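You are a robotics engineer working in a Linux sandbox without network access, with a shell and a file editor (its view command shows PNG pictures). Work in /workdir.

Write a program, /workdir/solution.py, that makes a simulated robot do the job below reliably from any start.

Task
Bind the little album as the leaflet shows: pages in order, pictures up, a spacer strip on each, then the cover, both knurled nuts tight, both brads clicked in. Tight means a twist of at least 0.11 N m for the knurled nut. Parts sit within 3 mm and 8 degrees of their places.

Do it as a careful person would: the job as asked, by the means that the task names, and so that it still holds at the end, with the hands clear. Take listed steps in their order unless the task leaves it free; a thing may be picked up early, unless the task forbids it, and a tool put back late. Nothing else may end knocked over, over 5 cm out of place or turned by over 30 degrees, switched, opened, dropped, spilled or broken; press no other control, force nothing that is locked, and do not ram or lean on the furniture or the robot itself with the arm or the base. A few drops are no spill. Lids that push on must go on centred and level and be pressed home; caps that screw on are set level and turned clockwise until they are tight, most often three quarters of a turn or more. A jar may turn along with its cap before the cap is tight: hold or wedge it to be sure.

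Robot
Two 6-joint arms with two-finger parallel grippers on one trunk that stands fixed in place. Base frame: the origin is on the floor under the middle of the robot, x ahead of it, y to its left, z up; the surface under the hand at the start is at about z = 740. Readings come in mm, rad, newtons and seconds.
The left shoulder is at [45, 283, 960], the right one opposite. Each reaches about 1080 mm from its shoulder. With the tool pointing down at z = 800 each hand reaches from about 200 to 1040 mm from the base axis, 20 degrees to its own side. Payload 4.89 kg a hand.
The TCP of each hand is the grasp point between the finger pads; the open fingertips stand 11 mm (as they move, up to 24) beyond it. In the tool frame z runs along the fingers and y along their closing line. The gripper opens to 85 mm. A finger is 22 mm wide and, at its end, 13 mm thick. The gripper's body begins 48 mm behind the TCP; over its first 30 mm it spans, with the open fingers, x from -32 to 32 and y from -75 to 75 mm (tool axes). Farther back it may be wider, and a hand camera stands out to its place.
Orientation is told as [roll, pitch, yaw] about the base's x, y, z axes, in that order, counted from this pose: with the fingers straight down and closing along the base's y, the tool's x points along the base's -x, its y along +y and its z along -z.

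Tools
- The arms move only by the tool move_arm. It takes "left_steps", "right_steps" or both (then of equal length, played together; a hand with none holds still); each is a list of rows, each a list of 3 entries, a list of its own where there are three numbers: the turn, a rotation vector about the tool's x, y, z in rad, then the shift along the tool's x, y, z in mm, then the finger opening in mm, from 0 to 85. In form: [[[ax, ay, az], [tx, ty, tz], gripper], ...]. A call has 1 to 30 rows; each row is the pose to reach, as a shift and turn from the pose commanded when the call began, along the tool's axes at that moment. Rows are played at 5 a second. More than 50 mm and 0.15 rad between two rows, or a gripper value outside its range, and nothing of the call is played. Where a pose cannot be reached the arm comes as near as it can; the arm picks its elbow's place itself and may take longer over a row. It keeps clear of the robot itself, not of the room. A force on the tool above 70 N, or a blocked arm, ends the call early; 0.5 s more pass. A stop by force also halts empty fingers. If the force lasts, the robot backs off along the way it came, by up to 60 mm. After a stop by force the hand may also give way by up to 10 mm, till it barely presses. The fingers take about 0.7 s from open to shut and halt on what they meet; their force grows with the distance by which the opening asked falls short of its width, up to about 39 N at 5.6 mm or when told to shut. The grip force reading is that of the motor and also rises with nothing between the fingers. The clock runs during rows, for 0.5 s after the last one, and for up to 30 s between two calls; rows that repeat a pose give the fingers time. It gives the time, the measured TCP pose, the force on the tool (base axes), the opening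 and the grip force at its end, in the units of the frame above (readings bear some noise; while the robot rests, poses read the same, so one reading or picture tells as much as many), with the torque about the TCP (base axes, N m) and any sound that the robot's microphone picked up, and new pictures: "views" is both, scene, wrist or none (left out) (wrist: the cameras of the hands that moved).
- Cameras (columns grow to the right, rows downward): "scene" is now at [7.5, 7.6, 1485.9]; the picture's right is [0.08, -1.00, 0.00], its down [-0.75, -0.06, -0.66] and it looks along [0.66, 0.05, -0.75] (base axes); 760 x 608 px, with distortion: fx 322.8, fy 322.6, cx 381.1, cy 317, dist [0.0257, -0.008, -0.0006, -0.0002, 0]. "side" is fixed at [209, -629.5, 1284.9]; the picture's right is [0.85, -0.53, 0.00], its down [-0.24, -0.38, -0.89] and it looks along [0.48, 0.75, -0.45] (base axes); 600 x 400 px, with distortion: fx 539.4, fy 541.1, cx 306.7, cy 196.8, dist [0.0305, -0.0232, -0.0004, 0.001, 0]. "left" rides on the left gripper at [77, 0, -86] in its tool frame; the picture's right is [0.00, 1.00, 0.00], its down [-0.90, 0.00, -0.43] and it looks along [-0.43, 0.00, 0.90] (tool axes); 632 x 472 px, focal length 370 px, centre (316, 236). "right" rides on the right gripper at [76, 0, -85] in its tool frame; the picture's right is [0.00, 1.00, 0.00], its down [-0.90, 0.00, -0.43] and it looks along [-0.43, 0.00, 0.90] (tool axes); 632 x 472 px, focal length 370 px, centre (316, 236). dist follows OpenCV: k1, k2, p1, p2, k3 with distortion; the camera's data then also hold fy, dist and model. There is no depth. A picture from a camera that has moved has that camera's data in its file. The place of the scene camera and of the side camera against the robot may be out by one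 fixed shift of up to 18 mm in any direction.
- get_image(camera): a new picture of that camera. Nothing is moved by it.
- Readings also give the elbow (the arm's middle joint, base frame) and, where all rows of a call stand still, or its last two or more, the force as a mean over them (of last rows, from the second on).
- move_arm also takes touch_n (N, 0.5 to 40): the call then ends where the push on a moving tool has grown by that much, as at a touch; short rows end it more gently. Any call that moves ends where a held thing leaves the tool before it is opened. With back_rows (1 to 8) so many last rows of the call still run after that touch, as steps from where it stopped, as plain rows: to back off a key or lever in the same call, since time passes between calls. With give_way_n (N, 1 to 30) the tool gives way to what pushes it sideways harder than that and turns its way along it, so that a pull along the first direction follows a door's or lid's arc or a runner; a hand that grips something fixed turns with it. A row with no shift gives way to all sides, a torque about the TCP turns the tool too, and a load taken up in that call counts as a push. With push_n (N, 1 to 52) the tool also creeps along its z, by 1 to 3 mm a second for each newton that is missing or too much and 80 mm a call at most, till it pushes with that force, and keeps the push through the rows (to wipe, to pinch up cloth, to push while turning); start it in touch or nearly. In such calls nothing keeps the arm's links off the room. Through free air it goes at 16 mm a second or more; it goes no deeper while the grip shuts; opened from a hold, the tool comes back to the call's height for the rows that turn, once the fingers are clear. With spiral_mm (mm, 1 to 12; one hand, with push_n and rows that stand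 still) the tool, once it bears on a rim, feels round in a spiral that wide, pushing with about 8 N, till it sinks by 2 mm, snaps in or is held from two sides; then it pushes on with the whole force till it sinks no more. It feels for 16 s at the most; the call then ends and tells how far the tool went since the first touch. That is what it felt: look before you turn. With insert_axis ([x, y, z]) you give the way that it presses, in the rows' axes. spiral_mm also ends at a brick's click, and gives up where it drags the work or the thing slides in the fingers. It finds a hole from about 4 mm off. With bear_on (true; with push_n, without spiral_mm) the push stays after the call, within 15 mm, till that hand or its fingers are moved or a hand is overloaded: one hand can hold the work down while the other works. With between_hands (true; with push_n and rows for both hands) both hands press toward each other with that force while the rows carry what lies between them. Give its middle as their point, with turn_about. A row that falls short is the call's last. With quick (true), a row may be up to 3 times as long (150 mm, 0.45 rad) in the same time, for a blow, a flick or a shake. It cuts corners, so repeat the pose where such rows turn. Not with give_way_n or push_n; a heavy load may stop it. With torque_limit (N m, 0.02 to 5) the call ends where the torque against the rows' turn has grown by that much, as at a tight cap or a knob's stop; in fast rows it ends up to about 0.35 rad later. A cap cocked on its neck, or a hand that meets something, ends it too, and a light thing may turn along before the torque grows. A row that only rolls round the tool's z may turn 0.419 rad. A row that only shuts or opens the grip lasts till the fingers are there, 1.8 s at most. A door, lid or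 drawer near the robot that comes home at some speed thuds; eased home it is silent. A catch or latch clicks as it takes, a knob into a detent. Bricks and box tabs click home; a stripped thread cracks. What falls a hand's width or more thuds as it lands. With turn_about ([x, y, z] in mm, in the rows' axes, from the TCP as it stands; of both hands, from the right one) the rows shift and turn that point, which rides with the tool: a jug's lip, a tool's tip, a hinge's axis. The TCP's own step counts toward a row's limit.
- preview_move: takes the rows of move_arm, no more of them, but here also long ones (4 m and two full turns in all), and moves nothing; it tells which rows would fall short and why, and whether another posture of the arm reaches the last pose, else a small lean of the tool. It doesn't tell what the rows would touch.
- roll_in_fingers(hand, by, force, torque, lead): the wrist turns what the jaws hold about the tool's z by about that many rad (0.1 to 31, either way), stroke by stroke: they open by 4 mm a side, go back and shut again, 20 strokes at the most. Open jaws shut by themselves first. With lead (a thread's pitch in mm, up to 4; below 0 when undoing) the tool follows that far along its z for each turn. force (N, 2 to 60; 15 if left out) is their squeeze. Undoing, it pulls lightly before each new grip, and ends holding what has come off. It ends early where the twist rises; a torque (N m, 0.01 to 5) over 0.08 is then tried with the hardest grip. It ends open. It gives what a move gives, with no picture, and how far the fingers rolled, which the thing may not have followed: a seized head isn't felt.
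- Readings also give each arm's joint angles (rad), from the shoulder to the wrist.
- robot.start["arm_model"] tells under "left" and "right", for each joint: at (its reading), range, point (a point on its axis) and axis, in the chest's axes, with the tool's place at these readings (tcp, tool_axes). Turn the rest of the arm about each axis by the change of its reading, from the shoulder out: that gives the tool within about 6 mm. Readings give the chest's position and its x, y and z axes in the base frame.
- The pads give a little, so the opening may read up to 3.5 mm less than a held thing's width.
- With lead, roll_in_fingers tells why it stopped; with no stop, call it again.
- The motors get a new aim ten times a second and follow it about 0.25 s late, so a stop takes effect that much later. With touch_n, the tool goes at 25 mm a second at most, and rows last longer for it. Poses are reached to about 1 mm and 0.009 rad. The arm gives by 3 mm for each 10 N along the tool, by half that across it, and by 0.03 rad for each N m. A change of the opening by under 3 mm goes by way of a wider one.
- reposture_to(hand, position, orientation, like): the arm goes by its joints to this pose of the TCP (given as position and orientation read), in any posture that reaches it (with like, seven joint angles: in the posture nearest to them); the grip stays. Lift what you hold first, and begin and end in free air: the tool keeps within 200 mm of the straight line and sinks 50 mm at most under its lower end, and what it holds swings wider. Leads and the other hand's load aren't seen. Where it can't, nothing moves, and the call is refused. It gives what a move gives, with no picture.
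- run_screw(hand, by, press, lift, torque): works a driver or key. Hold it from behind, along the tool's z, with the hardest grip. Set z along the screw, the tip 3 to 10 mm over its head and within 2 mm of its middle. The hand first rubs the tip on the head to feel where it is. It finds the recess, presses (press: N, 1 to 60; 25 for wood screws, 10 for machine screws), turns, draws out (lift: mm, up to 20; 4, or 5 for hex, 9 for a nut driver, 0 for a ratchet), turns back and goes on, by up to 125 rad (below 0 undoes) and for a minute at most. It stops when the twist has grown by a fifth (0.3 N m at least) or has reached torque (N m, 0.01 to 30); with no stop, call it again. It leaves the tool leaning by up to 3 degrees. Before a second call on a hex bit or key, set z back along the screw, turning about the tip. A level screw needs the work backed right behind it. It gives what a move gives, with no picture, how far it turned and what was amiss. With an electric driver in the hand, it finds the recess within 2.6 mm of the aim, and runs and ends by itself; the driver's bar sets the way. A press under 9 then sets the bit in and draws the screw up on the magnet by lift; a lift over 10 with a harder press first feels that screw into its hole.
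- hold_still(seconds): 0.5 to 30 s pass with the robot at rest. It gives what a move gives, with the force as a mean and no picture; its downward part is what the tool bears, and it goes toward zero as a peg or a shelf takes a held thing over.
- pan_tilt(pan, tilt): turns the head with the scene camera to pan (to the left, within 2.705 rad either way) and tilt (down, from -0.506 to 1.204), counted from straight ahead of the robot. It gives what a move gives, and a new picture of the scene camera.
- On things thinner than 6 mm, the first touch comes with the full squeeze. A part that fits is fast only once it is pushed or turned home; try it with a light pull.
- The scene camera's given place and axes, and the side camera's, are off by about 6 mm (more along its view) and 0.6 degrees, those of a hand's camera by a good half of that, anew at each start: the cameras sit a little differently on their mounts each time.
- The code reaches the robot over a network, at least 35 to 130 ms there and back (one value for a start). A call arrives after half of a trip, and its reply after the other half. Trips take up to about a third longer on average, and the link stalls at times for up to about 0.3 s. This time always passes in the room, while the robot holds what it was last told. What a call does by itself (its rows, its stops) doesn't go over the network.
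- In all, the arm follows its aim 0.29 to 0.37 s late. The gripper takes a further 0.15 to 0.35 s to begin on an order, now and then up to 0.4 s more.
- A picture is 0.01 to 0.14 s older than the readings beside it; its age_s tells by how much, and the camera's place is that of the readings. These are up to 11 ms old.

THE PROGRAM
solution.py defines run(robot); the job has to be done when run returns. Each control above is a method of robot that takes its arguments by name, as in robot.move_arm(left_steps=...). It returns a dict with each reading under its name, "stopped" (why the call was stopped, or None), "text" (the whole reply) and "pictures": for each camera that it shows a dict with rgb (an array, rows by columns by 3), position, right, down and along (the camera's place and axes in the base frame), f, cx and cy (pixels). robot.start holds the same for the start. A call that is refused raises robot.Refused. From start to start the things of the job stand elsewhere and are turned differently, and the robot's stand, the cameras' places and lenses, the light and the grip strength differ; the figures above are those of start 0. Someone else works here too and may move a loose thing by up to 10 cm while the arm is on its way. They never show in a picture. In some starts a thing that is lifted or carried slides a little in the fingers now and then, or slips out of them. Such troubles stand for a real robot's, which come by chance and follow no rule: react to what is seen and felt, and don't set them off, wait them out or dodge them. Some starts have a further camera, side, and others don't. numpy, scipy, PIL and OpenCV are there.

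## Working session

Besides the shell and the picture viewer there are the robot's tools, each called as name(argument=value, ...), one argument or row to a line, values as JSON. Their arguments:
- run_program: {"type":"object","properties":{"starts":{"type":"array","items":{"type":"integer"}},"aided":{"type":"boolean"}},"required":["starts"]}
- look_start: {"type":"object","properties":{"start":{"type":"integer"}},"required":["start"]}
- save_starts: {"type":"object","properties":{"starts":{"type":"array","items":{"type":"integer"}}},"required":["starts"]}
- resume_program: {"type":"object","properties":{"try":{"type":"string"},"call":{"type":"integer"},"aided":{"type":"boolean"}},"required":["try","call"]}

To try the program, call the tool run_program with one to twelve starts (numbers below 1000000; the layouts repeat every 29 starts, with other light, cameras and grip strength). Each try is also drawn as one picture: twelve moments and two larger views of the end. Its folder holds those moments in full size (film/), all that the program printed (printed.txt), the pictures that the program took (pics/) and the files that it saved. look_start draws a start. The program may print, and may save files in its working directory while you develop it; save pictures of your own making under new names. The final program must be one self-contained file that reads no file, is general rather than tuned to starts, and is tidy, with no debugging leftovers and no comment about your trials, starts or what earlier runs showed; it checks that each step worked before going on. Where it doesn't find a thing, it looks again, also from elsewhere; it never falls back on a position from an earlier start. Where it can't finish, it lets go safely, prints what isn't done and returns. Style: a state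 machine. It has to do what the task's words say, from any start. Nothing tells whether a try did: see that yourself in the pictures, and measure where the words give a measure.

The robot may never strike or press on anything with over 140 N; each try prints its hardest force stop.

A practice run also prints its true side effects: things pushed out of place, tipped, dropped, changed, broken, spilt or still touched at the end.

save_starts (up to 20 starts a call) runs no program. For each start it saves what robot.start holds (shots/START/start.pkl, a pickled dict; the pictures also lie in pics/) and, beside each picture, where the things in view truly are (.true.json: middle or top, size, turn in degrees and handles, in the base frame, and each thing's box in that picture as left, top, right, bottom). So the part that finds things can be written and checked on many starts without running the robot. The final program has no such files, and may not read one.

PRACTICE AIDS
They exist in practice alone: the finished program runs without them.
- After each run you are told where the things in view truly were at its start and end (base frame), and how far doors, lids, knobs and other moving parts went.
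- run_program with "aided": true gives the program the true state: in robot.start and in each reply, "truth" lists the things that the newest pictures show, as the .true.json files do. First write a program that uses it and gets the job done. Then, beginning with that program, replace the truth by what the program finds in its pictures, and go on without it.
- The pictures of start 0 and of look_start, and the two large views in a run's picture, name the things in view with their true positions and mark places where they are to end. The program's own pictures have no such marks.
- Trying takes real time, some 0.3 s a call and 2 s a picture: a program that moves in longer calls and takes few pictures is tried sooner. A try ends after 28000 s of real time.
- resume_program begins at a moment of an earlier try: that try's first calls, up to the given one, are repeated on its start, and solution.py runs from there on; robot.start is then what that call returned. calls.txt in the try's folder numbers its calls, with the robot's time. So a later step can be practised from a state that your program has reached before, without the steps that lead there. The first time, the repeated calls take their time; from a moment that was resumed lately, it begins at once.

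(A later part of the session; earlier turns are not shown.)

View /workdir/tmp/m.png

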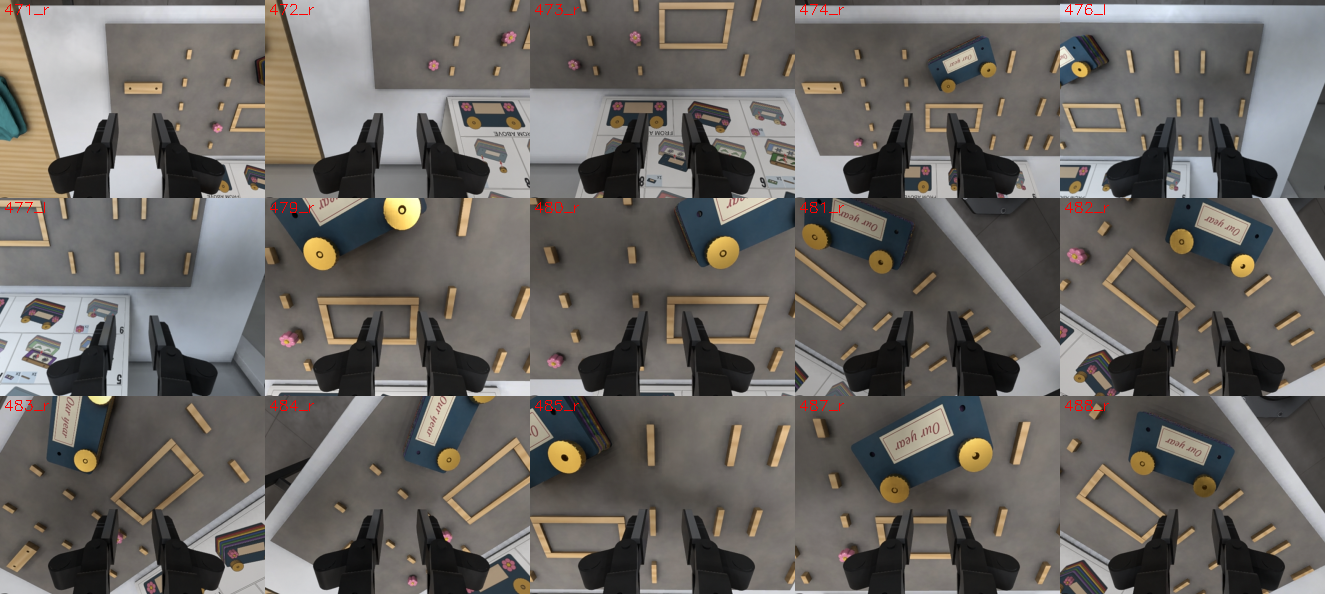

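```bash
cd /workdir && wc -l src/* && cat src/p6_job.py
```

```text
    71 src/dev_record.py
     8 src/p0_doc.txt
    98 src/p1_geometry.py
   304 src/p2_models.py
   458 src/p3_vision.py
   189 src/p4_arm.py
   291 src/p5_plans.py
   518 src/p6_job.py
  1937 total
# ---------------------------------------------------------------------------
# The job, as a state machine
# ---------------------------------------------------------------------------

class State(enum.Enum):
    LOCATE_BOARD = enum.auto()
    CALIBRATE = enum.auto()
    NEXT_STEP = enum.auto()
    SURVEY = enum.auto()
    FIND = enum.auto()
    PLAN = enum.auto()
    SHOVE = enum.auto()
    PICK = enum.auto()
    CARRY = enum.auto()
    SET_ASIDE = enum.auto()
    STACK = enum.auto()
    THREAD = enum.auto()
    TIGHTEN = enum.auto()
    CLICK = enum.auto()
    CHECK = enum.auto()
    FINISH = enum.auto()
    GIVE_UP = enum.auto()
    END = enum.auto()


class Job:
    """Each state is a method of the same name that does its work and returns the next state."""

    HEAD_POSES = [(0.1, 0.85), (0.5, 0.85), (-0.4, 0.85), (0.1, 0.6), (0.1, 1.1)]
    STATIONS = {"right": [(-130, -310), (70, -310), (70, -60), (-130, -60)], "left": [(-130, 230), (70, 230)]}
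    MOST_PLANS, MOST_SURVEYS = 14, 4
    SEATING_TORQUE, TIGHT_TORQUES = 0.07, (0.15, 0.22)
    TORQUE_PER_GRIP = 0.0085    # what the pads pass on to a nut without slipping, in N m for each N

    def __init__(self, robot):
        self.robot, self.bench = robot, Bench()
        self.arms = [Arm(robot, side) for side in ("right", "left")]
        self.scene, self.head_poses = robot.start["pictures"]["scene"], list(self.HEAD_POSES)
        self.located = False
        self.guesses = {}       # for each kind, the poses where such a part may lie
        self.kind = None        # the kind of part of the present step
        self.sighting = None    # that part as it was last seen
        self.route = None       # the plan for it
        self.held = None        # its pose in the tool's frame while it is in the fingers
        self.left_at = None     # where it was when it last left the fingers
        self.seat = None        # its place in the album
        self.blocked = False    # whether the album was felt to be higher than it should be
        self.failed = []        # the grasps that did not work in this step
        self.shove_planners = []
        self.plans = self.surveys = self.looks = 0

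    def run(self):
        state = State.LOCATE_BOARD
        while state is not State.END:
            try:
                state = getattr(self, state.name.lower())()
            except (Stuck, self.robot.Refused, ArithmeticError, IndexError, ValueError, cv2.error) as trouble:
                print(f"Stopped in {state.name}: {trouble}")
                state = State.END if state is State.GIVE_UP else State.GIVE_UP

    # -- Helpers -------------------------------------------------------------

    def report(self, event):
        print(f"The {self.kind.name} {event}.")

    def use(self, arm):
        """Sends the other arm out of the way."""
        for other in self.arms:
            if other is not arm:
                other.park(self.bench)
        self.arm = arm
        return arm

    def use_arm_for(self, x, y):
        """Keeps to the present arm if that can point straight down at this spot."""
        return self.use(min(self.arms, key=lambda arm: 2 * (not arm.reaches_down(x, y)) + (arm is not self.arm)))

    def load(self):
        return apply(self.held, self.kind.points)

    def look_again_at(self, place):
        self.guesses[self.kind].insert(0, place)
        return State.FIND

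    def missed(self, event, place):
        """After a grasp that did not work; another one is preferred next time."""
        self.report(event)
        self.failed.append(self.route.grasp.frame)
        return self.look_again_at(place)

    def let_go(self):
        """Opens the fingers a little and returns where the part then is."""
        self.left_at, self.held = self.arm.tcp @ self.held, None
        self.arm.grip(min(self.route.grasp.width + 8, WIDEST))
        return self.left_at

    def after_drop(self):
        """A part that fell over the album may have come down on the posts."""
        self.report("slipped out of the fingers")
        place = self.let_go()
        self.left_at = levelled(place, min(self.bench.support(self.kind, place), self.bench.album()[5]) + self.kind.rest)
        self.arm.rise(40)
        return State.CHECK if self.kind.flat and norm(self.left_at[:2, 3]) < 120 else self.look_again_at(self.left_at)

    def touch_height(self, x, y, highest, lowest):
        """The height at which the shut fingers touch something at this spot."""
        arm, tip = self.arm, tip_reach(0)
        starts = [pose([x, y, highest + tip + 6], hand_axes(yaw)) for yaw in (-math.pi / 2, math.pi / 2)]
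        start = min(starts, key=lambda start: 9 * (not arm.reaches(start)) + effort(arm, arm.aim, start))
        arm.travel(start, self.bench, opening=0.0)
        arm.lower(lowest + tip, touch=3)
        return arm.tcp[2, 3] - tip

    # -- Finding the board ---------------------------------------------------

    def locate_board(self):
        votes, board = board_from_scene(self.scene) if self.scene else (0.0, None)
        self.scene = None
        if votes > 2.5:
            for arm in self.arms:
                arm.rebase(inv(arm.board) @ board)
            self.located = True
            return State.CALIBRATE
        if not self.head_poses:
            raise Stuck("the project board was not found")
        for arm in self.arms:
            arm.move(inv(arm.board) @ pose([400, arm.sign * 450, 1080], hand_axes(0)))
        pan, down = self.head_poses.pop(0)
        self.scene = self.robot.pan_tilt(pan=pan, tilt=down)["pictures"]["scene"]
        return State.LOCATE_BOARD

    def calibrate(self):
        """Each arm measures the board, and its own camera's mount, from several sides of the jig and from afar."""
        for arm in self.arms:
            self.use(arm)
            jig = np.zeros(3)
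            views = [arm.look(self.bench, jig, 300, 0)]
            felt = corners(np.arange(-170, 90, 4), np.arange(-300, 80, 4), [0])[:, None]
            in_view = views[0].sample(np.uint8(views[0].free), felt) > 0
            arm.felt = np.median(views[0].sample(log_tints(views[0].image), felt)[in_view], axis=0)
            views[0].update()
            score, shift = jig_from_view(views[0])
            if score < 0.6:
                return State.LOCATE_BOARD
            arm.rebase(shift)
            for distance, yaw, lean in ((215, -1.3, (0, 0)), (215, 0, (-0.4, 0)), (215, 1.3, (0, -0.1)), (230, 0, (0, 0.22))):
                views.append(arm.look(self.bench, jig, distance, arm.sign * yaw, lean=(arm.sign * lean[0], lean[1])))
            views.append(arm.look(self.bench, np.r_[self.STATIONS[arm.side][0], 0], 330, 0))
            for reaches in ((14, 10, 6, 3), (6, 3, 2), (3, 2)):
                for view in views:
                    view.update()
                numbers, count, share = fit_board(views, self.bench, np.array([5, 5, 5, 0.6, 0.6, 0.6, 10, 10, 1, 3]), reaches)
                arm.eye = arm.eye @ nudge(numbers[:6])
                arm.rebase(board_shift(numbers[6:]))
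            if count < 300 or share < 0.7:
                arm.eye = arm.stated_eye.copy()
                return State.LOCATE_BOARD
            error = self.touch_height(-14, 0, BACK_COVER_TOP + 4, BACK_COVER_TOP - 4) - BACK_COVER_TOP
            note("cal", arm.side, arm.board[:3, 3], heading(arm.board), count, share, error)
            if abs(error) < 2.5:
                arm.rebase(pose(UP * error))
                arm.eye = pose(-UP * error) @ arm.eye
        return State.NEXT_STEP

    def follow_board(self, view):
        """Keeps up with the board if it has been nudged."""
        numbers, count, share = fit_board([view], self.bench, np.array([1e-3] * 6 + [4, 4, 1e-3, 1]), (8, 4, 2))
        note("board", numbers[6:], count, share)
        if count > 60 and share > 0.7 and norm(numbers[6:8]) + 0.4 * abs(numbers[9]) > 0.9:
            for arm in self.arms:
                arm.rebase(board_shift(numbers[6:]))
            self.bench.table_front -= numbers[6]
            view.update()

    # -- Finding a part ------------------------------------------------------

    def next_step(self):
        if len(self.bench.placed) == len(LEAFLET_STEPS):
            return State.FINISH
        self.kind = LEAFLET_STEPS[len(self.bench.placed)]
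        self.seat = self.bench.seats(self.kind)[0]
        self.failed, self.shove_planners = [], [plan_drag, plan_push]
        self.plans = self.surveys = self.looks = 0
        return State.FIND

    def survey(self):
        """Looks over the whole table, each time from other places, and notes where the parts seem to lie."""
        if self.surveys == self.MOST_SURVEYS:
            raise Stuck(f"no {self.kind.name} was found")
        yaw, shift = [(0, (0, 0)), (0.7, (-40, 60)), (-0.7, (40, -60)), (0, (90, 0))][self.surveys]
        self.surveys += 1
        views = []
        for arm in sorted(self.arms, key=lambda arm: arm is not self.arm):
            self.use(arm)
            views += [arm.look(self.bench, np.r_[np.add(station, shift), 0], 330, yaw) for station in self.STATIONS[arm.side]]
        self.bench.note_loose(views, np.zeros(3), 700)
        for kind in {kind for kind in LEAFLET_STEPS[len(self.bench.placed):] if kind.flat == self.kind.flat}:
            heights = [kind.rest + z for z in ((RAIL_TOP,) if kind.family == "page" else (-BOARD_THICKNESS, 3))]
            found = spot(kind, views, self.bench, np.zeros(3), 520, heights)
            found.sort(key=lambda pair: (pair[0] < 0.65, norm(pair[1][:2, 3]) if kind is STRIP else -pair[0]))
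            note("survey", kind.name, [(round(score, 2), place[:2, 3]) for score, place in found])
            self.guesses[kind] = [place for _, place in found]
        return State.FIND

    def close_views(self, guess):
        """Two views of a spot, each time from other places, and the hand's yaw in them.

        Beside the album, both are taken from the outside."""
        kind, centre = self.kind, guess[:3, 3]
        arm = self.use(self.arms[int(centre[1] > 70)])
        if kind.flat:
            middle = arm.free_yaw(pose(centre, hand_axes(0)))
            distance, askew = ((210, 0), (230, 0), (220, 0.25), (240, -0.25))[self.looks % 4]
            yaw = middle + wrap(heading(guess) + math.pi / 2 - middle, math.pi) + askew
        else:
            distance, yaw = 180, (0, 0.8, -0.8)[self.looks % 3]
        way = self.bench.off_album(centre)
        x, y = 0.3 * unit(way) * (norm(way) < 40)
        self.looks += 1
        return [arm.look(self.bench, centre, distance, yaw, aside, (-y, x)) for aside in (-55, 55)], yaw

    def find(self):
        """Looks closely at the next spot where the part may lie. It asks for less once the table has been searched in vain."""
        kind, bench = self.kind, self.bench
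        if not self.guesses.get(kind):
            return State.SURVEY
        guess = self.guesses[kind].pop(0)
        top, leniency = guess[:3, 2], 0.07 * max(self.surveys - 1, 0)
        for _ in range(3):
            centre = guess[:3, 3]
            views, yaw = self.close_views(guess)
            self.sighting = sight(kind, views, bench, centre, top, 0.55 - leniency)
            note("seen", kind.name, self.sighting)
            if self.sighting is None:
                break
            guess = self.sighting.place
            on_table = self.sighting.level and guess[2, 3] < kind.rest and guess[0, 3] > LEAFLET[0]
            if not (on_table or bench.may_hold_parts(*guess[:2, 3])):
                break
            askew = kind.flat and abs(wrap(heading(guess) + math.pi / 2 - yaw, math.pi)) > 0.6
            if norm(guess[:2, 3] - centre[:2]) < 22 and not askew:
                if self.sighting.agreement < (0.7 if self.sighting.level else 0.62) - leniency:
                    break
                bench.note_loose(views, centre, 110, but=(kind, guess))
                self.guesses[kind] = [other for other in self.guesses[kind] if norm(other[:2, 3] - guess[:2, 3]) > 12]
                return State.PLAN
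        return State.FIND

    def plan(self):
        kind, sighting, bench = self.kind, self.sighting, self.bench
        self.plans += 1
        if self.plans > self.MOST_PLANS:
            raise Stuck(f"the {kind.name} could not be put in its place")
        seat = self.seat_under(sighting.place)
        if seat is not None and not self.blocked:
            self.seat, self.left_at = seat, sighting.place
            return State.TIGHTEN if kind is NUT else State.CHECK
        if self.blocked and norm((sighting.place - self.seat)[:2, 3]) > 90:
            return State.CHECK
        for grid in (bench.cautious, bench.fixed):
            options = grasps(kind, sighting.place, self.arms, bench, grid, self.failed)
            direct = plan_to_seat(kind, sighting, options, bench, grid) if len(self.failed) < 3 else None
            self.route = direct or plan_aside(kind, sighting, options, self.arms, bench)
            if self.route:
                note("plan", self.route)
                self.seat, self.blocked = self.route.goal if self.route.to_seat else self.seat, False
                return State.PICK
            for planner in self.shove_planners:
                self.route = planner(kind, sighting.place, self.arms, bench, grid)
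                if self.route:
                    note("shove", self.route.drags, self.route.start[:3, 3], hand_angles(self.route.start), self.route.end[:3, 3])
                    self.shove_planners.reverse()
                    return State.SHOVE
        return State.CHECK if self.blocked else State.FIND

    # -- Taking and carrying -------------------------------------------------

    def shove(self):
        """Slides a part into the open with the shut fingertips."""
        start, end, drags = self.route.start, self.route.end, self.route.drags
        arm, place = self.use(self.route.arm), self.sighting.place
        above = at_height(start, apply(place, self.kind.points)[:, 2].max() + tip_reach(0) + 10)
        arm.travel(above, self.bench, opening=0.0)
        arm.settle(above, within=0.9, tries=1)
        arm.lower(start[2, 3] - 3 * drags, touch=3)
        if arm.tcp[2, 3] > start[2, 3] + (8 if drags else 3):
            return self.look_again_at(place)
        if drags:
            arm.move(at_height(end, arm.aim[2, 3]), step=2.5, push_n=4)
        else:
            arm.settle(start, within=0.9, upright=0.45)
            arm.move(shifted(arm.aim, (end - start)[:3, 3]), step=4.0, touch_n=4)
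        return self.look_again_at(shifted(place, (arm.tcp - start)[:3, 3] * [1, 1, 0]))

    def pick(self):
        """Makes sure from above that the part is still there, comes down on it and grips it."""
        kind, place, grasp, bench = self.kind, self.sighting.place, self.route.grasp, self.bench
        arm, height = self.use(grasp.arm), grasp.frame[2, 3]
        over_part = apply(place, kind.points)[:, 2].max() + tip_reach(grasp.opening) + 12
        above = at_height(grasp.frame, max(height + 28, over_part, bench.safe_height(grasp.frame, hand_points(grasp.opening))))
        arm.travel(above, bench, opening=grasp.opening, views="wrist")
        matcher = Matcher(kind, [View(arm)], bench, place)
        now = matcher.refine(place, [5, 5, 0, 0, 0, 10 * kind.flat], (3, 1), axes=np.eye(3))
        note("before", now[:3, 3] - place[:3, 3], norm(turn_vector(inv(place) @ now)), matcher.agreement(now, unseen=2.0))
        moved = norm(now[:3, 3] - place[:3, 3]) > 3 or norm(turn_vector(inv(place) @ now)) > 0.08
        if moved or matcher.agreement(now, unseen=1.0) < 0.75 * min(self.sighting.agreement, 0.75):
            return self.missed("is not seen where it was", place)
        arm.settle(above, within=0.9, tries=1)
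        advance = tip_reach(grasp.width) - tip_reach(grasp.opening)
        if arm.lower(height - (advance + 3 if grasp.handle.raised else 0.3), touch=3):
            height = arm.tcp[2, 3] + advance - 0.3
        if height > grasp.frame[2, 3] + 2.2:
            return self.missed("was not reached: the fingers touched something", place)
        arm.settle(at_height(grasp.frame, height), within=0.8, upright=0.45, tries=3)
        self.held = inv(grasp.frame) @ place
        if not grasp.handle.raised:
            self.held[[0, 2], 3] = (inv(arm.tcp) @ place)[[0, 2], 3]
        arm.grip(grasp.width - 8 if self.route.to_seat else 0.0)
        if not arm.holds or (self.route.to_seat and abs(arm.width - grasp.width) > (1.5 if kind.flat else 3)):
            return self.missed("was not gripped well", self.let_go())
        return State.CARRY if self.route.to_seat else State.SET_ASIDE

    def carry(self):
        """Brings the part over its seat and sees how it lies in the fingers."""
        kind, arm, bench = self.kind, self.arm, self.bench
        for _ in range(3):
            frame = self.seat @ inv(self.held)
            hover = at_height(frame, bench.safe_height(frame, np.vstack([hand_points(arm.width), self.load()])))
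            arm.travel(hover, bench, self.load(), views="wrist")
            if not arm.holds:
                return self.after_drop()
            view = View(arm)
            expected = view.hand @ self.held
            matcher = Matcher(kind, [view], bench, expected)
            seen = matcher.refine(expected, [8, 0.3, 0, 0, 30 * kind.flat, 0], axes=view.hand[:3, :3])
            slide, swung = norm((seen - expected)[:3, 3]), norm(turn_vector(inv(expected) @ seen))
            note("in hand", (seen - expected)[:3, 3] @ view.hand[:3, :3], swung, matcher.agreement(seen), matcher.cost(expected), matcher.cost(seen))
            if matcher.agreement(seen) < 0.6:
                break
            if slide < (1.2 if kind.family == "page" else 2.5) and swung < (0.035 if kind.family == "page" else 0.08):
                arm.settle(hover)
                if not arm.holds:
                    return self.after_drop()
                return State.STACK if kind.flat else State.THREAD if kind is NUT else State.CLICK
            self.report("has shifted in the fingers")
            self.held = inv(view.hand) @ seen
            if kind.family != "page" or not can_seat(kind, self.route.grasp, self.held, self.seat, bench, bench.fixed):
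                break
        return self.reroute()

    def reroute(self):
        """Changes the plan for the held part: it is to be put down and taken afresh."""
        spots, room = clear_spots(self.kind, self.arm.tcp, self.arms, self.bench)
        goal = aside_goal(self.kind, self.arm, self.held, self.route.grasp.width, spots, room, self.bench)
        if goal is None:
            raise Stuck(f"there is no room to put the {self.kind.name} down")
        self.route = Plan(self.route.grasp, goal, False)
        return State.SET_ASIDE

    def set_aside(self):
        """Puts the held part down on the felt. A strip that stands on its edge is then pushed over."""
        arm, frame = self.arm, self.route.goal @ inv(self.held)
        arm.travel(shifted(frame, 15 * UP), self.bench, self.load())
        if not arm.holds:
            return self.after_drop()
        if arm.lower(frame[2, 3] + 0.3, touch=2.5):
            arm.rise(0.7)
        on_edge = self.kind is STRIP and arm.width < 7
        self.left_at, self.held, self.failed = at_height(arm.tcp @ self.held, self.kind.rest), None, []
        arm.grip(min(arm.width + 8, WIDEST))
        if on_edge:
            raised = at_height(arm.aim, 10.5 + tip_reach(arm.opening))
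            arm.play(arm.path(arm.aim, raised, 5.0) + [raised @ pose([0, y, 0]) for y in range(0, 17, 4)])
        return self.look_again_at(self.left_at)

    # -- Putting a part in its place -----------------------------------------

    def feed(self, z, slack, force):
        """Lowers the held part to a height of the tool, feeling for the way where it catches. Tells if it got there."""
        arm = self.arm
        for feeling in [{}] + [{"spiral_mm": 3}] * 3:
            arm.lower(z, touch=4)
            if arm.tcp[2, 3] < z + slack or not arm.holds:
                break
            arm.press(force, **feeling)
            if arm.tcp[2, 3] < z + slack or not arm.holds:
                break
        return arm.tcp[2, 3] < z + slack and arm.holds

    def start_over(self):
        """After a part would not go in."""
        self.report("would not go in" if self.arm.holds else "slipped out of the fingers at the album")
        return self.reroute() if self.arm.holds else self.look_again_at(self.let_go())

    def stack(self):
        frame = self.seat @ inv(self.held)
        lift = max(0.8, release_lift(self.bench, self.bench.cautious, frame, self.route.grasp.width))
        under_shoulder = COVER_TOP - 0.5 - (self.seat[2, 3] - self.kind.rest)
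        home = self.feed(frame[2, 3] + lift, 2.0, 6)
        if not home and self.arm.holds and self.arm.tcp[2, 3] - frame[2, 3] > min(under_shoulder, 13):
            return self.start_over()
        if not self.arm.holds:
            self.report("slipped out of the fingers on the posts")
        self.let_go()
        return State.CHECK

    def thread(self):
        """Sets the nut on its post and gives it the first turn. A nut that slides on over the thread has not caught."""
        arm, frame = self.arm, self.seat @ inv(self.held)
        caught = frame[2, 3] + THREAD_START - COVER_TOP
        if not self.feed(caught - 4, 6.0, 5) or arm.tcp[2, 3] < caught - 1.8 or norm((arm.tcp - frame)[:2, 3]) > 5:
            return self.start_over()
        arm.roll(arm.twist(arm.aim) + arm.TWIST_RANGE, lead=THREAD_PITCH, torque_limit=self.SEATING_TORQUE)
        self.let_go()
        return State.TIGHTEN

    def tighten(self):
        """Runs the nut down stroke by stroke, then turns it slowly until it has twice resisted with the full torque."""
        post, stops = pose([*self.seat[:2, 3], COVER_TOP + 4.5 + tip_reach(22)], hand_axes(0)), 0
        arm = self.use_arm_for(*post[:2, 3])
        if norm((arm.tcp - post)[:3, 3]) > 10:
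            arm.travel(shifted(post, 20 * UP), self.bench, opening=31.0)
            arm.lower(post[2, 3], touch=3)
        for _ in range(18):
            arm.roll(arm.twist(arm.aim) - (1.0 if stops else arm.TWIST_RANGE) or 0.01)
            arm.settle(pose(post[:3, 3], hand_axes(hand_angles(arm.aim)[0])), within=0.7)
            arm.grip(0.0 if stops else 14.0)
            if not arm.holds:
                break
            if stops:
                limit = float(np.clip(self.TORQUE_PER_GRIP * arm.grip_force, *self.TIGHT_TORQUES))
                stopped = arm.roll(1.8, step=0.06, lead=THREAD_PITCH, torque_limit=limit)
            else:
                stopped = arm.roll(arm.twist(arm.aim) + arm.TWIST_RANGE, lead=THREAD_PITCH, torque_limit=self.SEATING_TORQUE)
            stops = stops + 1 if "torque" in stopped else 0
            note("stroke", stops, arm.twist(arm.tcp))
            arm.grip(31.0)
            if stops == 3:
                self.report(f"is tight: it resists {limit:.2f} N m")
                return State.CHECK
        arm.grip(31.0)
        return self.look_again_at(self.seat)

    def click(self):
        """Presses the brad into its hole until it snaps, or at least holds against a light pull."""
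        arm, frame = self.arm, self.seat @ inv(self.held)
        arm.lower(frame[2, 3] - 1, touch=4)
        clicked = "snap" in arm.reply["text"]
        for force in (10, 16):
            if clicked or not arm.holds:
                break
            arm.press(force, spiral_mm=3)
            clicked = "snap" in arm.reply["text"]
        note("brad", clicked, arm.tcp[2, 3] - frame[2, 3])
        fast = clicked
        if not clicked and arm.holds and arm.tcp[2, 3] < frame[2, 3] + 1.5:
            arm.move(shifted(frame, 1.5 * UP), step=1.0, rest=2)
            fast = arm.force[2] < -1.8
        if not fast:
            return self.start_over()
        self.report("has clicked in" if clicked else "holds against a pull")
        self.let_go()
        return State.CHECK

    def seat_under(self, place):
        """The seat that a part in this pose lies on or over, if any."""
        for seat in self.bench.seats(self.kind):
            aligned = not self.kind.flat or abs(wrap(heading(place) - heading(seat))) < 0.08
            if aligned and norm((place - seat)[:2, 3]) < 3.5 and place[2, 3] > seat[2, 3] - 4 and tilt(place) < 0.5:
                return seat
        return None

    def check(self):
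        """Feels how high the part lies, presses it home if it hangs, and sees that it is where it belongs."""
        kind, seat = self.kind, self.seat
        top = seat[2, 3] + kind.top
        x, y = (23, 0) if kind.flat else seat[:2, 3]
        arm = self.use_arm_for(x, y)
        excess = self.touch_height(x, y, POST_TOP + 8, top - 4.5) - top
        if excess > 1.2 and kind is not NUT:
            arm.press(8 if kind.flat else 15)
            excess = arm.tcp[2, 3] - tip_reach(0) - top
        self.blocked = excess > 1.5 and kind is not NUT
        view = arm.look(self.bench, seat[:3, 3], 200, hand_angles(arm.aim)[0])
        self.follow_board(view)
        matcher = Matcher(kind, [view], self.bench, seat)
        place = matcher.refine(seat, [5, 5, 0, 0, 0, 10 * kind.flat])
        note("check", kind.name, excess, (place - seat)[:2, 3], wrap(heading(place) - heading(seat)), matcher.agreement(place))
        if not -2.2 < excess < 1.5 or matcher.agreement(place) < 0.65 or self.seat_under(place) is None:
            self.report("is not yet in its place")
            return self.look_again_at(self.left_at)
        self.bench.placed.append((kind, seat))
        self.bench.refresh()
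        return State.NEXT_STEP

    # -- Ending --------------------------------------------------------------

    def finish(self):
        for arm in sorted(self.arms, key=lambda arm: arm is not self.arm):
            arm.park(self.bench)
        print("The album is bound.")
        return State.END

    def give_up(self):
        left = LEAFLET_STEPS[len(self.bench.placed):]
        print("Not done:", ", ".join(kind.name for kind in left))
        if self.held is not None:
            self.arm.lower(tip_reach(0) - BOARD_THICKNESS, touch=3)
            self.let_go()
        if self.located:
            for arm in sorted(self.arms, key=lambda arm: arm is not self.arm):
                arm.park(self.bench)
        return State.END


def run(robot):
    Job(robot).run()
```

```bash
cd /workdir && cat src/p4_arm.py
```

```text
# ---------------------------------------------------------------------------
# The arms
# ---------------------------------------------------------------------------

NOTHING = np.zeros((0, 3))


class Stuck(Exception):
    """The job cannot go on."""


class Arm:
    """One arm: its readings, its reach and its moves, all in the board's frame."""

    SIDE_OFFSET, WRIST_OFFSET, WRIST_TO_TCP = 133.3, 99.7, 242.0
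    SHORTEST, LONGEST, TWIST_RANGE, MOST_ACROSS = 220.0, 806.0, 2.85, 190.0
    LOOKING_OPENING = 28.0

    def __init__(self, robot, side):
        self.robot, self.side = robot, side
        self.sign = 1 if side == "left" else -1
        start = robot.start
        self.shoulder = np.add(start["chest position"], start["arm_model"][side]["point"][0])
        self.board = np.eye(4)
        self.read(start)
        self.aim = self.tcp.copy()
        self.opening = min(self.width, 85.0)
        self.holds = False      # whether something has been between the fingers since they last shut
        picture = start["pictures"][side]
        self.stated_eye = inv(self.tcp) @ pose(picture["position"], camera_axes(picture))
        self.eye = self.stated_eye.copy()
        self.felt = np.zeros(2, np.float32)

    def rebase(self, shift):
        """Goes over to a board frame that has this pose in the present one."""
        self.board = self.board @ shift
        self.tcp, self.aim = inv(shift) @ self.tcp, inv(shift) @ self.aim
        self.shoulder = apply(inv(shift), self.shoulder)

    def read(self, reply):
        self.reply = reply
        angles = Rotation.from_euler("xyz", reply[self.side + "_orientation"])
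        self.tcp = inv(self.board) @ pose(reply[self.side + "_position"], angles.as_matrix() @ DOWN_AXES)
        self.width = reply[self.side + "_grip_width"]
        self.grip_force = reply[self.side + "_grip_force"]
        self.force = np.array(reply[self.side + "_wrist_force"])

    def free_yaw(self, frame):
        """The tool's yaw at this place with the last joint in the middle of its range."""
        wrist = frame[:3, 3] - self.WRIST_TO_TCP * frame[:3, 2] - self.shoulder
        offset = math.asin(self.SIDE_OFFSET / max(norm(wrist[:2]), 200))
        return math.atan2(wrist[1], wrist[0]) + self.sign * offset

    def twist(self, frame):
        """How far the last joint is from the middle of its range."""
        return wrap(hand_angles(frame)[0] - self.free_yaw(frame))

    def reaches(self, frame):
        yaw = self.free_yaw(frame)
        across = np.array([-math.sin(yaw), math.cos(yaw), 0])
        wrist = (frame[:3, 3] - self.WRIST_TO_TCP * frame[:3, 2] + self.sign * self.SIDE_OFFSET * across
                 - self.WRIST_OFFSET * unit(np.cross(frame[:3, 2], across)))
        return (self.SHORTEST < norm(wrist - self.shoulder) < self.LONGEST and self.sign * frame[1, 3] > -self.MOST_ACROSS
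                and abs(self.twist(frame)) < self.TWIST_RANGE - 0.3)

    def reaches_down(self, x, y, z=90):
        frame = pose([x, y, z], hand_axes(0))
        return self.reaches(pose(frame[:3, 3], hand_axes(self.free_yaw(frame))))

    def path(self, start, end, step):
        """Poses from start to end; the yaw goes the way that keeps the last joint in range."""
        first, last = (np.r_[frame[:3, 3], self.free_yaw(frame) + self.twist(frame), hand_angles(frame)[1:]]
                       for frame in (start, end))
        change = last - first
        turns = max((abs(change[3]) + 0.5 * norm(change[4:])) / 0.14, norm(change[3:]) / 0.135)
        count = math.ceil(max(norm(change[:3]) / step, turns, 1))
        between = [first + change * k / count for k in range(1, count + 1)]
        return [pose(numbers[:3], hand_axes(*numbers[3:])) for numbers in between]

    def play(self, frames, views=None, **options):
        """Moves through these poses, one for each row. Returns why it stopped, if it did."""
        if len(frames) > 30:
            return self.play(frames[:25], **options) or self.follow(frames[25:], views=views, **options)
        rows, vector = [], np.zeros(3)
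        for frame in frames:
            step = inv(self.aim) @ frame
            short = turn_vector(step)
            vector = min((short, short - 2 * math.pi * unit(short)), key=lambda choice: norm(choice - vector))
            rows.append([vector.round(5).tolist(), step[:3, 3].round(3).tolist(), float(self.opening)])
        self.read(self.robot.move_arm(**{self.side + "_steps": rows}, **options, **({"views": views} if views else {})))
        stopped = self.reply["stopped"] or ""
        self.holds &= self.width > self.opening + 1.0 and "left the tool" not in stopped
        if "lies on the row" in stopped:
            way = unit(frames[-1][:3, 3] - self.aim[:3, 3])
            self.aim = shifted(self.aim, way * np.dot(self.tcp[:3, 3] - self.aim[:3, 3], way))
        elif stopped or "push_n" in options:
            self.aim = self.tcp.copy()
        else:
            self.aim = frames[-1]
        if norm(self.force) < 3:
            lag = np.clip(self.aim[:3, 3] - self.tcp[:3, 3], -0.7, 0.7)
            slack = np.clip(turn_vector(self.aim[:3, :3] @ self.tcp[:3, :3].T), -0.004, 0.004)
            self.aim = pose(self.tcp[:3, 3] + lag, turn(slack) @ self.tcp[:3, :3])
        return stopped

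    def follow(self, frames, **options):
        """Plays poses that were planned from somewhere near the present one."""
        return self.play(self.path(self.aim, frames[0], 48.0) + frames[1:], **options)

    def move(self, frame, step=40.0, rest=0, **options):
        return self.play(self.path(self.aim, frame, step) + [frame] * rest, **options)

    def rise(self, distance, step=15.0, **options):
        return self.move(shifted(self.aim, UP * distance), step, **options)

    def lower(self, z, touch):
        """Goes straight down to a height, or until the tool touches something."""
        return self.move(at_height(self.aim, z), step=3.0, touch_n=touch)

    def press(self, force, **options):
        """Pushes straight down, whichever way the tool leans."""
        down = self.aim[:3, :3].T @ -UP
        leaning = {"insert_axis": down.round(4).tolist()} if down[2] < 0.999 else {}
        return self.play([self.aim] * 5, push_n=force, **leaning, **options)

    def roll(self, angle, step=0.4, lead=0.0, **options):
        """Turns the tool about its own z, clockwise seen from above, following a thread of that lead."""
        angles = np.linspace(0, angle, math.ceil(abs(angle) / step) + 1)[1:]
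        return self.play([self.aim @ pose([0, 0, lead * a / (2 * math.pi)], spin(a)) for a in angles], **options)

    def grip(self, opening):
        self.opening, self.holds = opening, opening < self.opening
        self.play([self.aim])

    def settle(self, frame, within=0.55, upright=0.9, tries=2):
        """Takes out what is left between the measured pose and the wanted one."""
        for _ in range(tries):
            miss = frame[:3, 3] - self.tcp[:3, 3]
            slack = turn_vector(frame[:3, :3] @ self.tcp[:3, :3].T)
            if norm(miss[:2]) < within and abs(miss[2]) < upright and norm(slack) < 0.008:
                break
            if self.move(pose(self.aim[:3, 3] + 0.8 * miss, turn(0.5 * slack) @ self.aim[:3, :3]), rest=1):
                break

    def travel(self, target, bench, load=NOTHING, opening=None, **options):
        """Moves to the target over whatever is in the way; the fingers go to a new opening once they are clear.

        load is the points of a held part, in the tool's frame."""
        opening = self.opening if opening is None else opening
        points = np.vstack([hand_points(self.opening), hand_points(opening), load])
        frames = [self.aim] + self.path(self.aim, target, 40.0)
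        floors = ndimage.maximum_filter1d([bench.safe_height(frame, points) for frame in frames], 3, mode="nearest")
        floors[1:-1] += 3
        rows = np.arange(len(frames))
        heights = (floors - 25 * abs(rows - rows[:, None])).max(axis=1)
        frames = [at_height(frame, max(z, frame[2, 3])) for frame, z in zip(frames, heights)]
        if frames[0][2, 3] > self.aim[2, 3] + 1:
            stopped = self.rise(frames[0][2, 3] - self.aim[2, 3])
            if stopped:
                return stopped
        self.opening = opening
        if frames[-1][2, 3] > target[2, 3] + 0.1:
            frames += frames[-1:] + self.path(frames[-1], target, 15.0)
        return self.follow(frames[1:] + [target], **options)

    def park(self, bench):
        spot = pose([-200, self.sign * 440, 220], hand_axes(0))
        if norm(self.tcp[:3, 3] - spot[:3, 3]) > 20:
            self.travel(spot, bench)

    def viewpoint(self, target, distance, yaw, aside=0.0, lean=(0.0, 0.0)):
        """A pose in reach from which the camera sees the target ahead of the fingers, as nearly as it can."""
        outward = unit((target - self.shoulder)[:2])
        in_tool = self.eye[:3, 3] + distance * np.array([-0.22, 0, 0.975]) + [0, aside, 0]
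        for extra in np.r_[0:1.6:0.05, -0.1:-0.7:-0.1]:
            more, back = min(extra, 0.8), 400 * max(extra - 0.8, 0)
            axes = hand_axes(yaw, lean[0] + more * outward[1], lean[1] - more * outward[0])
            frame = pose(target - axes @ in_tool - back * np.r_[outward, 0], axes)
            if self.reaches(shifted(frame, 15 * UP)):
                return frame
        raise Stuck("a spot that has to be looked at is out of reach")

    def look(self, bench, *viewpoint, **options):
        frame = self.viewpoint(*viewpoint, **options)
        frame = at_height(frame, max(frame[2, 3], bench.safe_height(frame, hand_points(self.LOOKING_OPENING))))
        self.travel(frame, bench, opening=self.LOOKING_OPENING, views="wrist")
        return View(self)
```

```bash
cd /workdir && ls runs | tail -12 && ls runs/035_start131 && cat runs/035_start131/printed.txt | cut -c1-260 && sed -n 380,410p runs/035_start131/calls.txt
```

```text
034_start121
034_start122
034_start123
035_start124
035_start125
035_start126
035_start127
035_start128
035_start129
035_start130
035_start131
036_start131
calls.txt
film
film.png
pics
printed.txt
solution.py
The knurled nut is tight: it resists 0.22 N m.
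The knurled nut would not go in.
The knurled nut is not seen where it was.
The knurled nut is not seen where it was.
Stopped in SURVEY: no knurled nut was found
Not done: knurled nut, daisy brad, daisy brad
380 877.9 s move_arm
381 879.0 s move_arm
382 880.4 s move_arm
383 882.0 s move_arm
384 883.8 s move_arm
385 885.1 s move_arm
386 886.3 s move_arm
387 888.3 s move_arm
388 890.1 s move_arm
389 891.3 s move_arm
390 908.7 s move_arm
391 910.2 s move_arm
392 912.5 s move_arm
393 913.6 s move_arm
394 914.6 s move_arm
395 916.2 s move_arm
396 918.4 s move_arm
397 920.0 s move_arm
398 924.5 s move_arm
399 926.1 s move_arm
400 932.3 s move_arm
401 933.6 s move_arm
402 936.4 s move_arm
403 937.5 s move_arm
404 938.7 s move_arm
405 939.9 s move_arm
406 941.5 s move_arm
407 942.5 s move_arm
408 945.3 s move_arm
409 946.0 s move_arm
410 947.0 s move_arm
```

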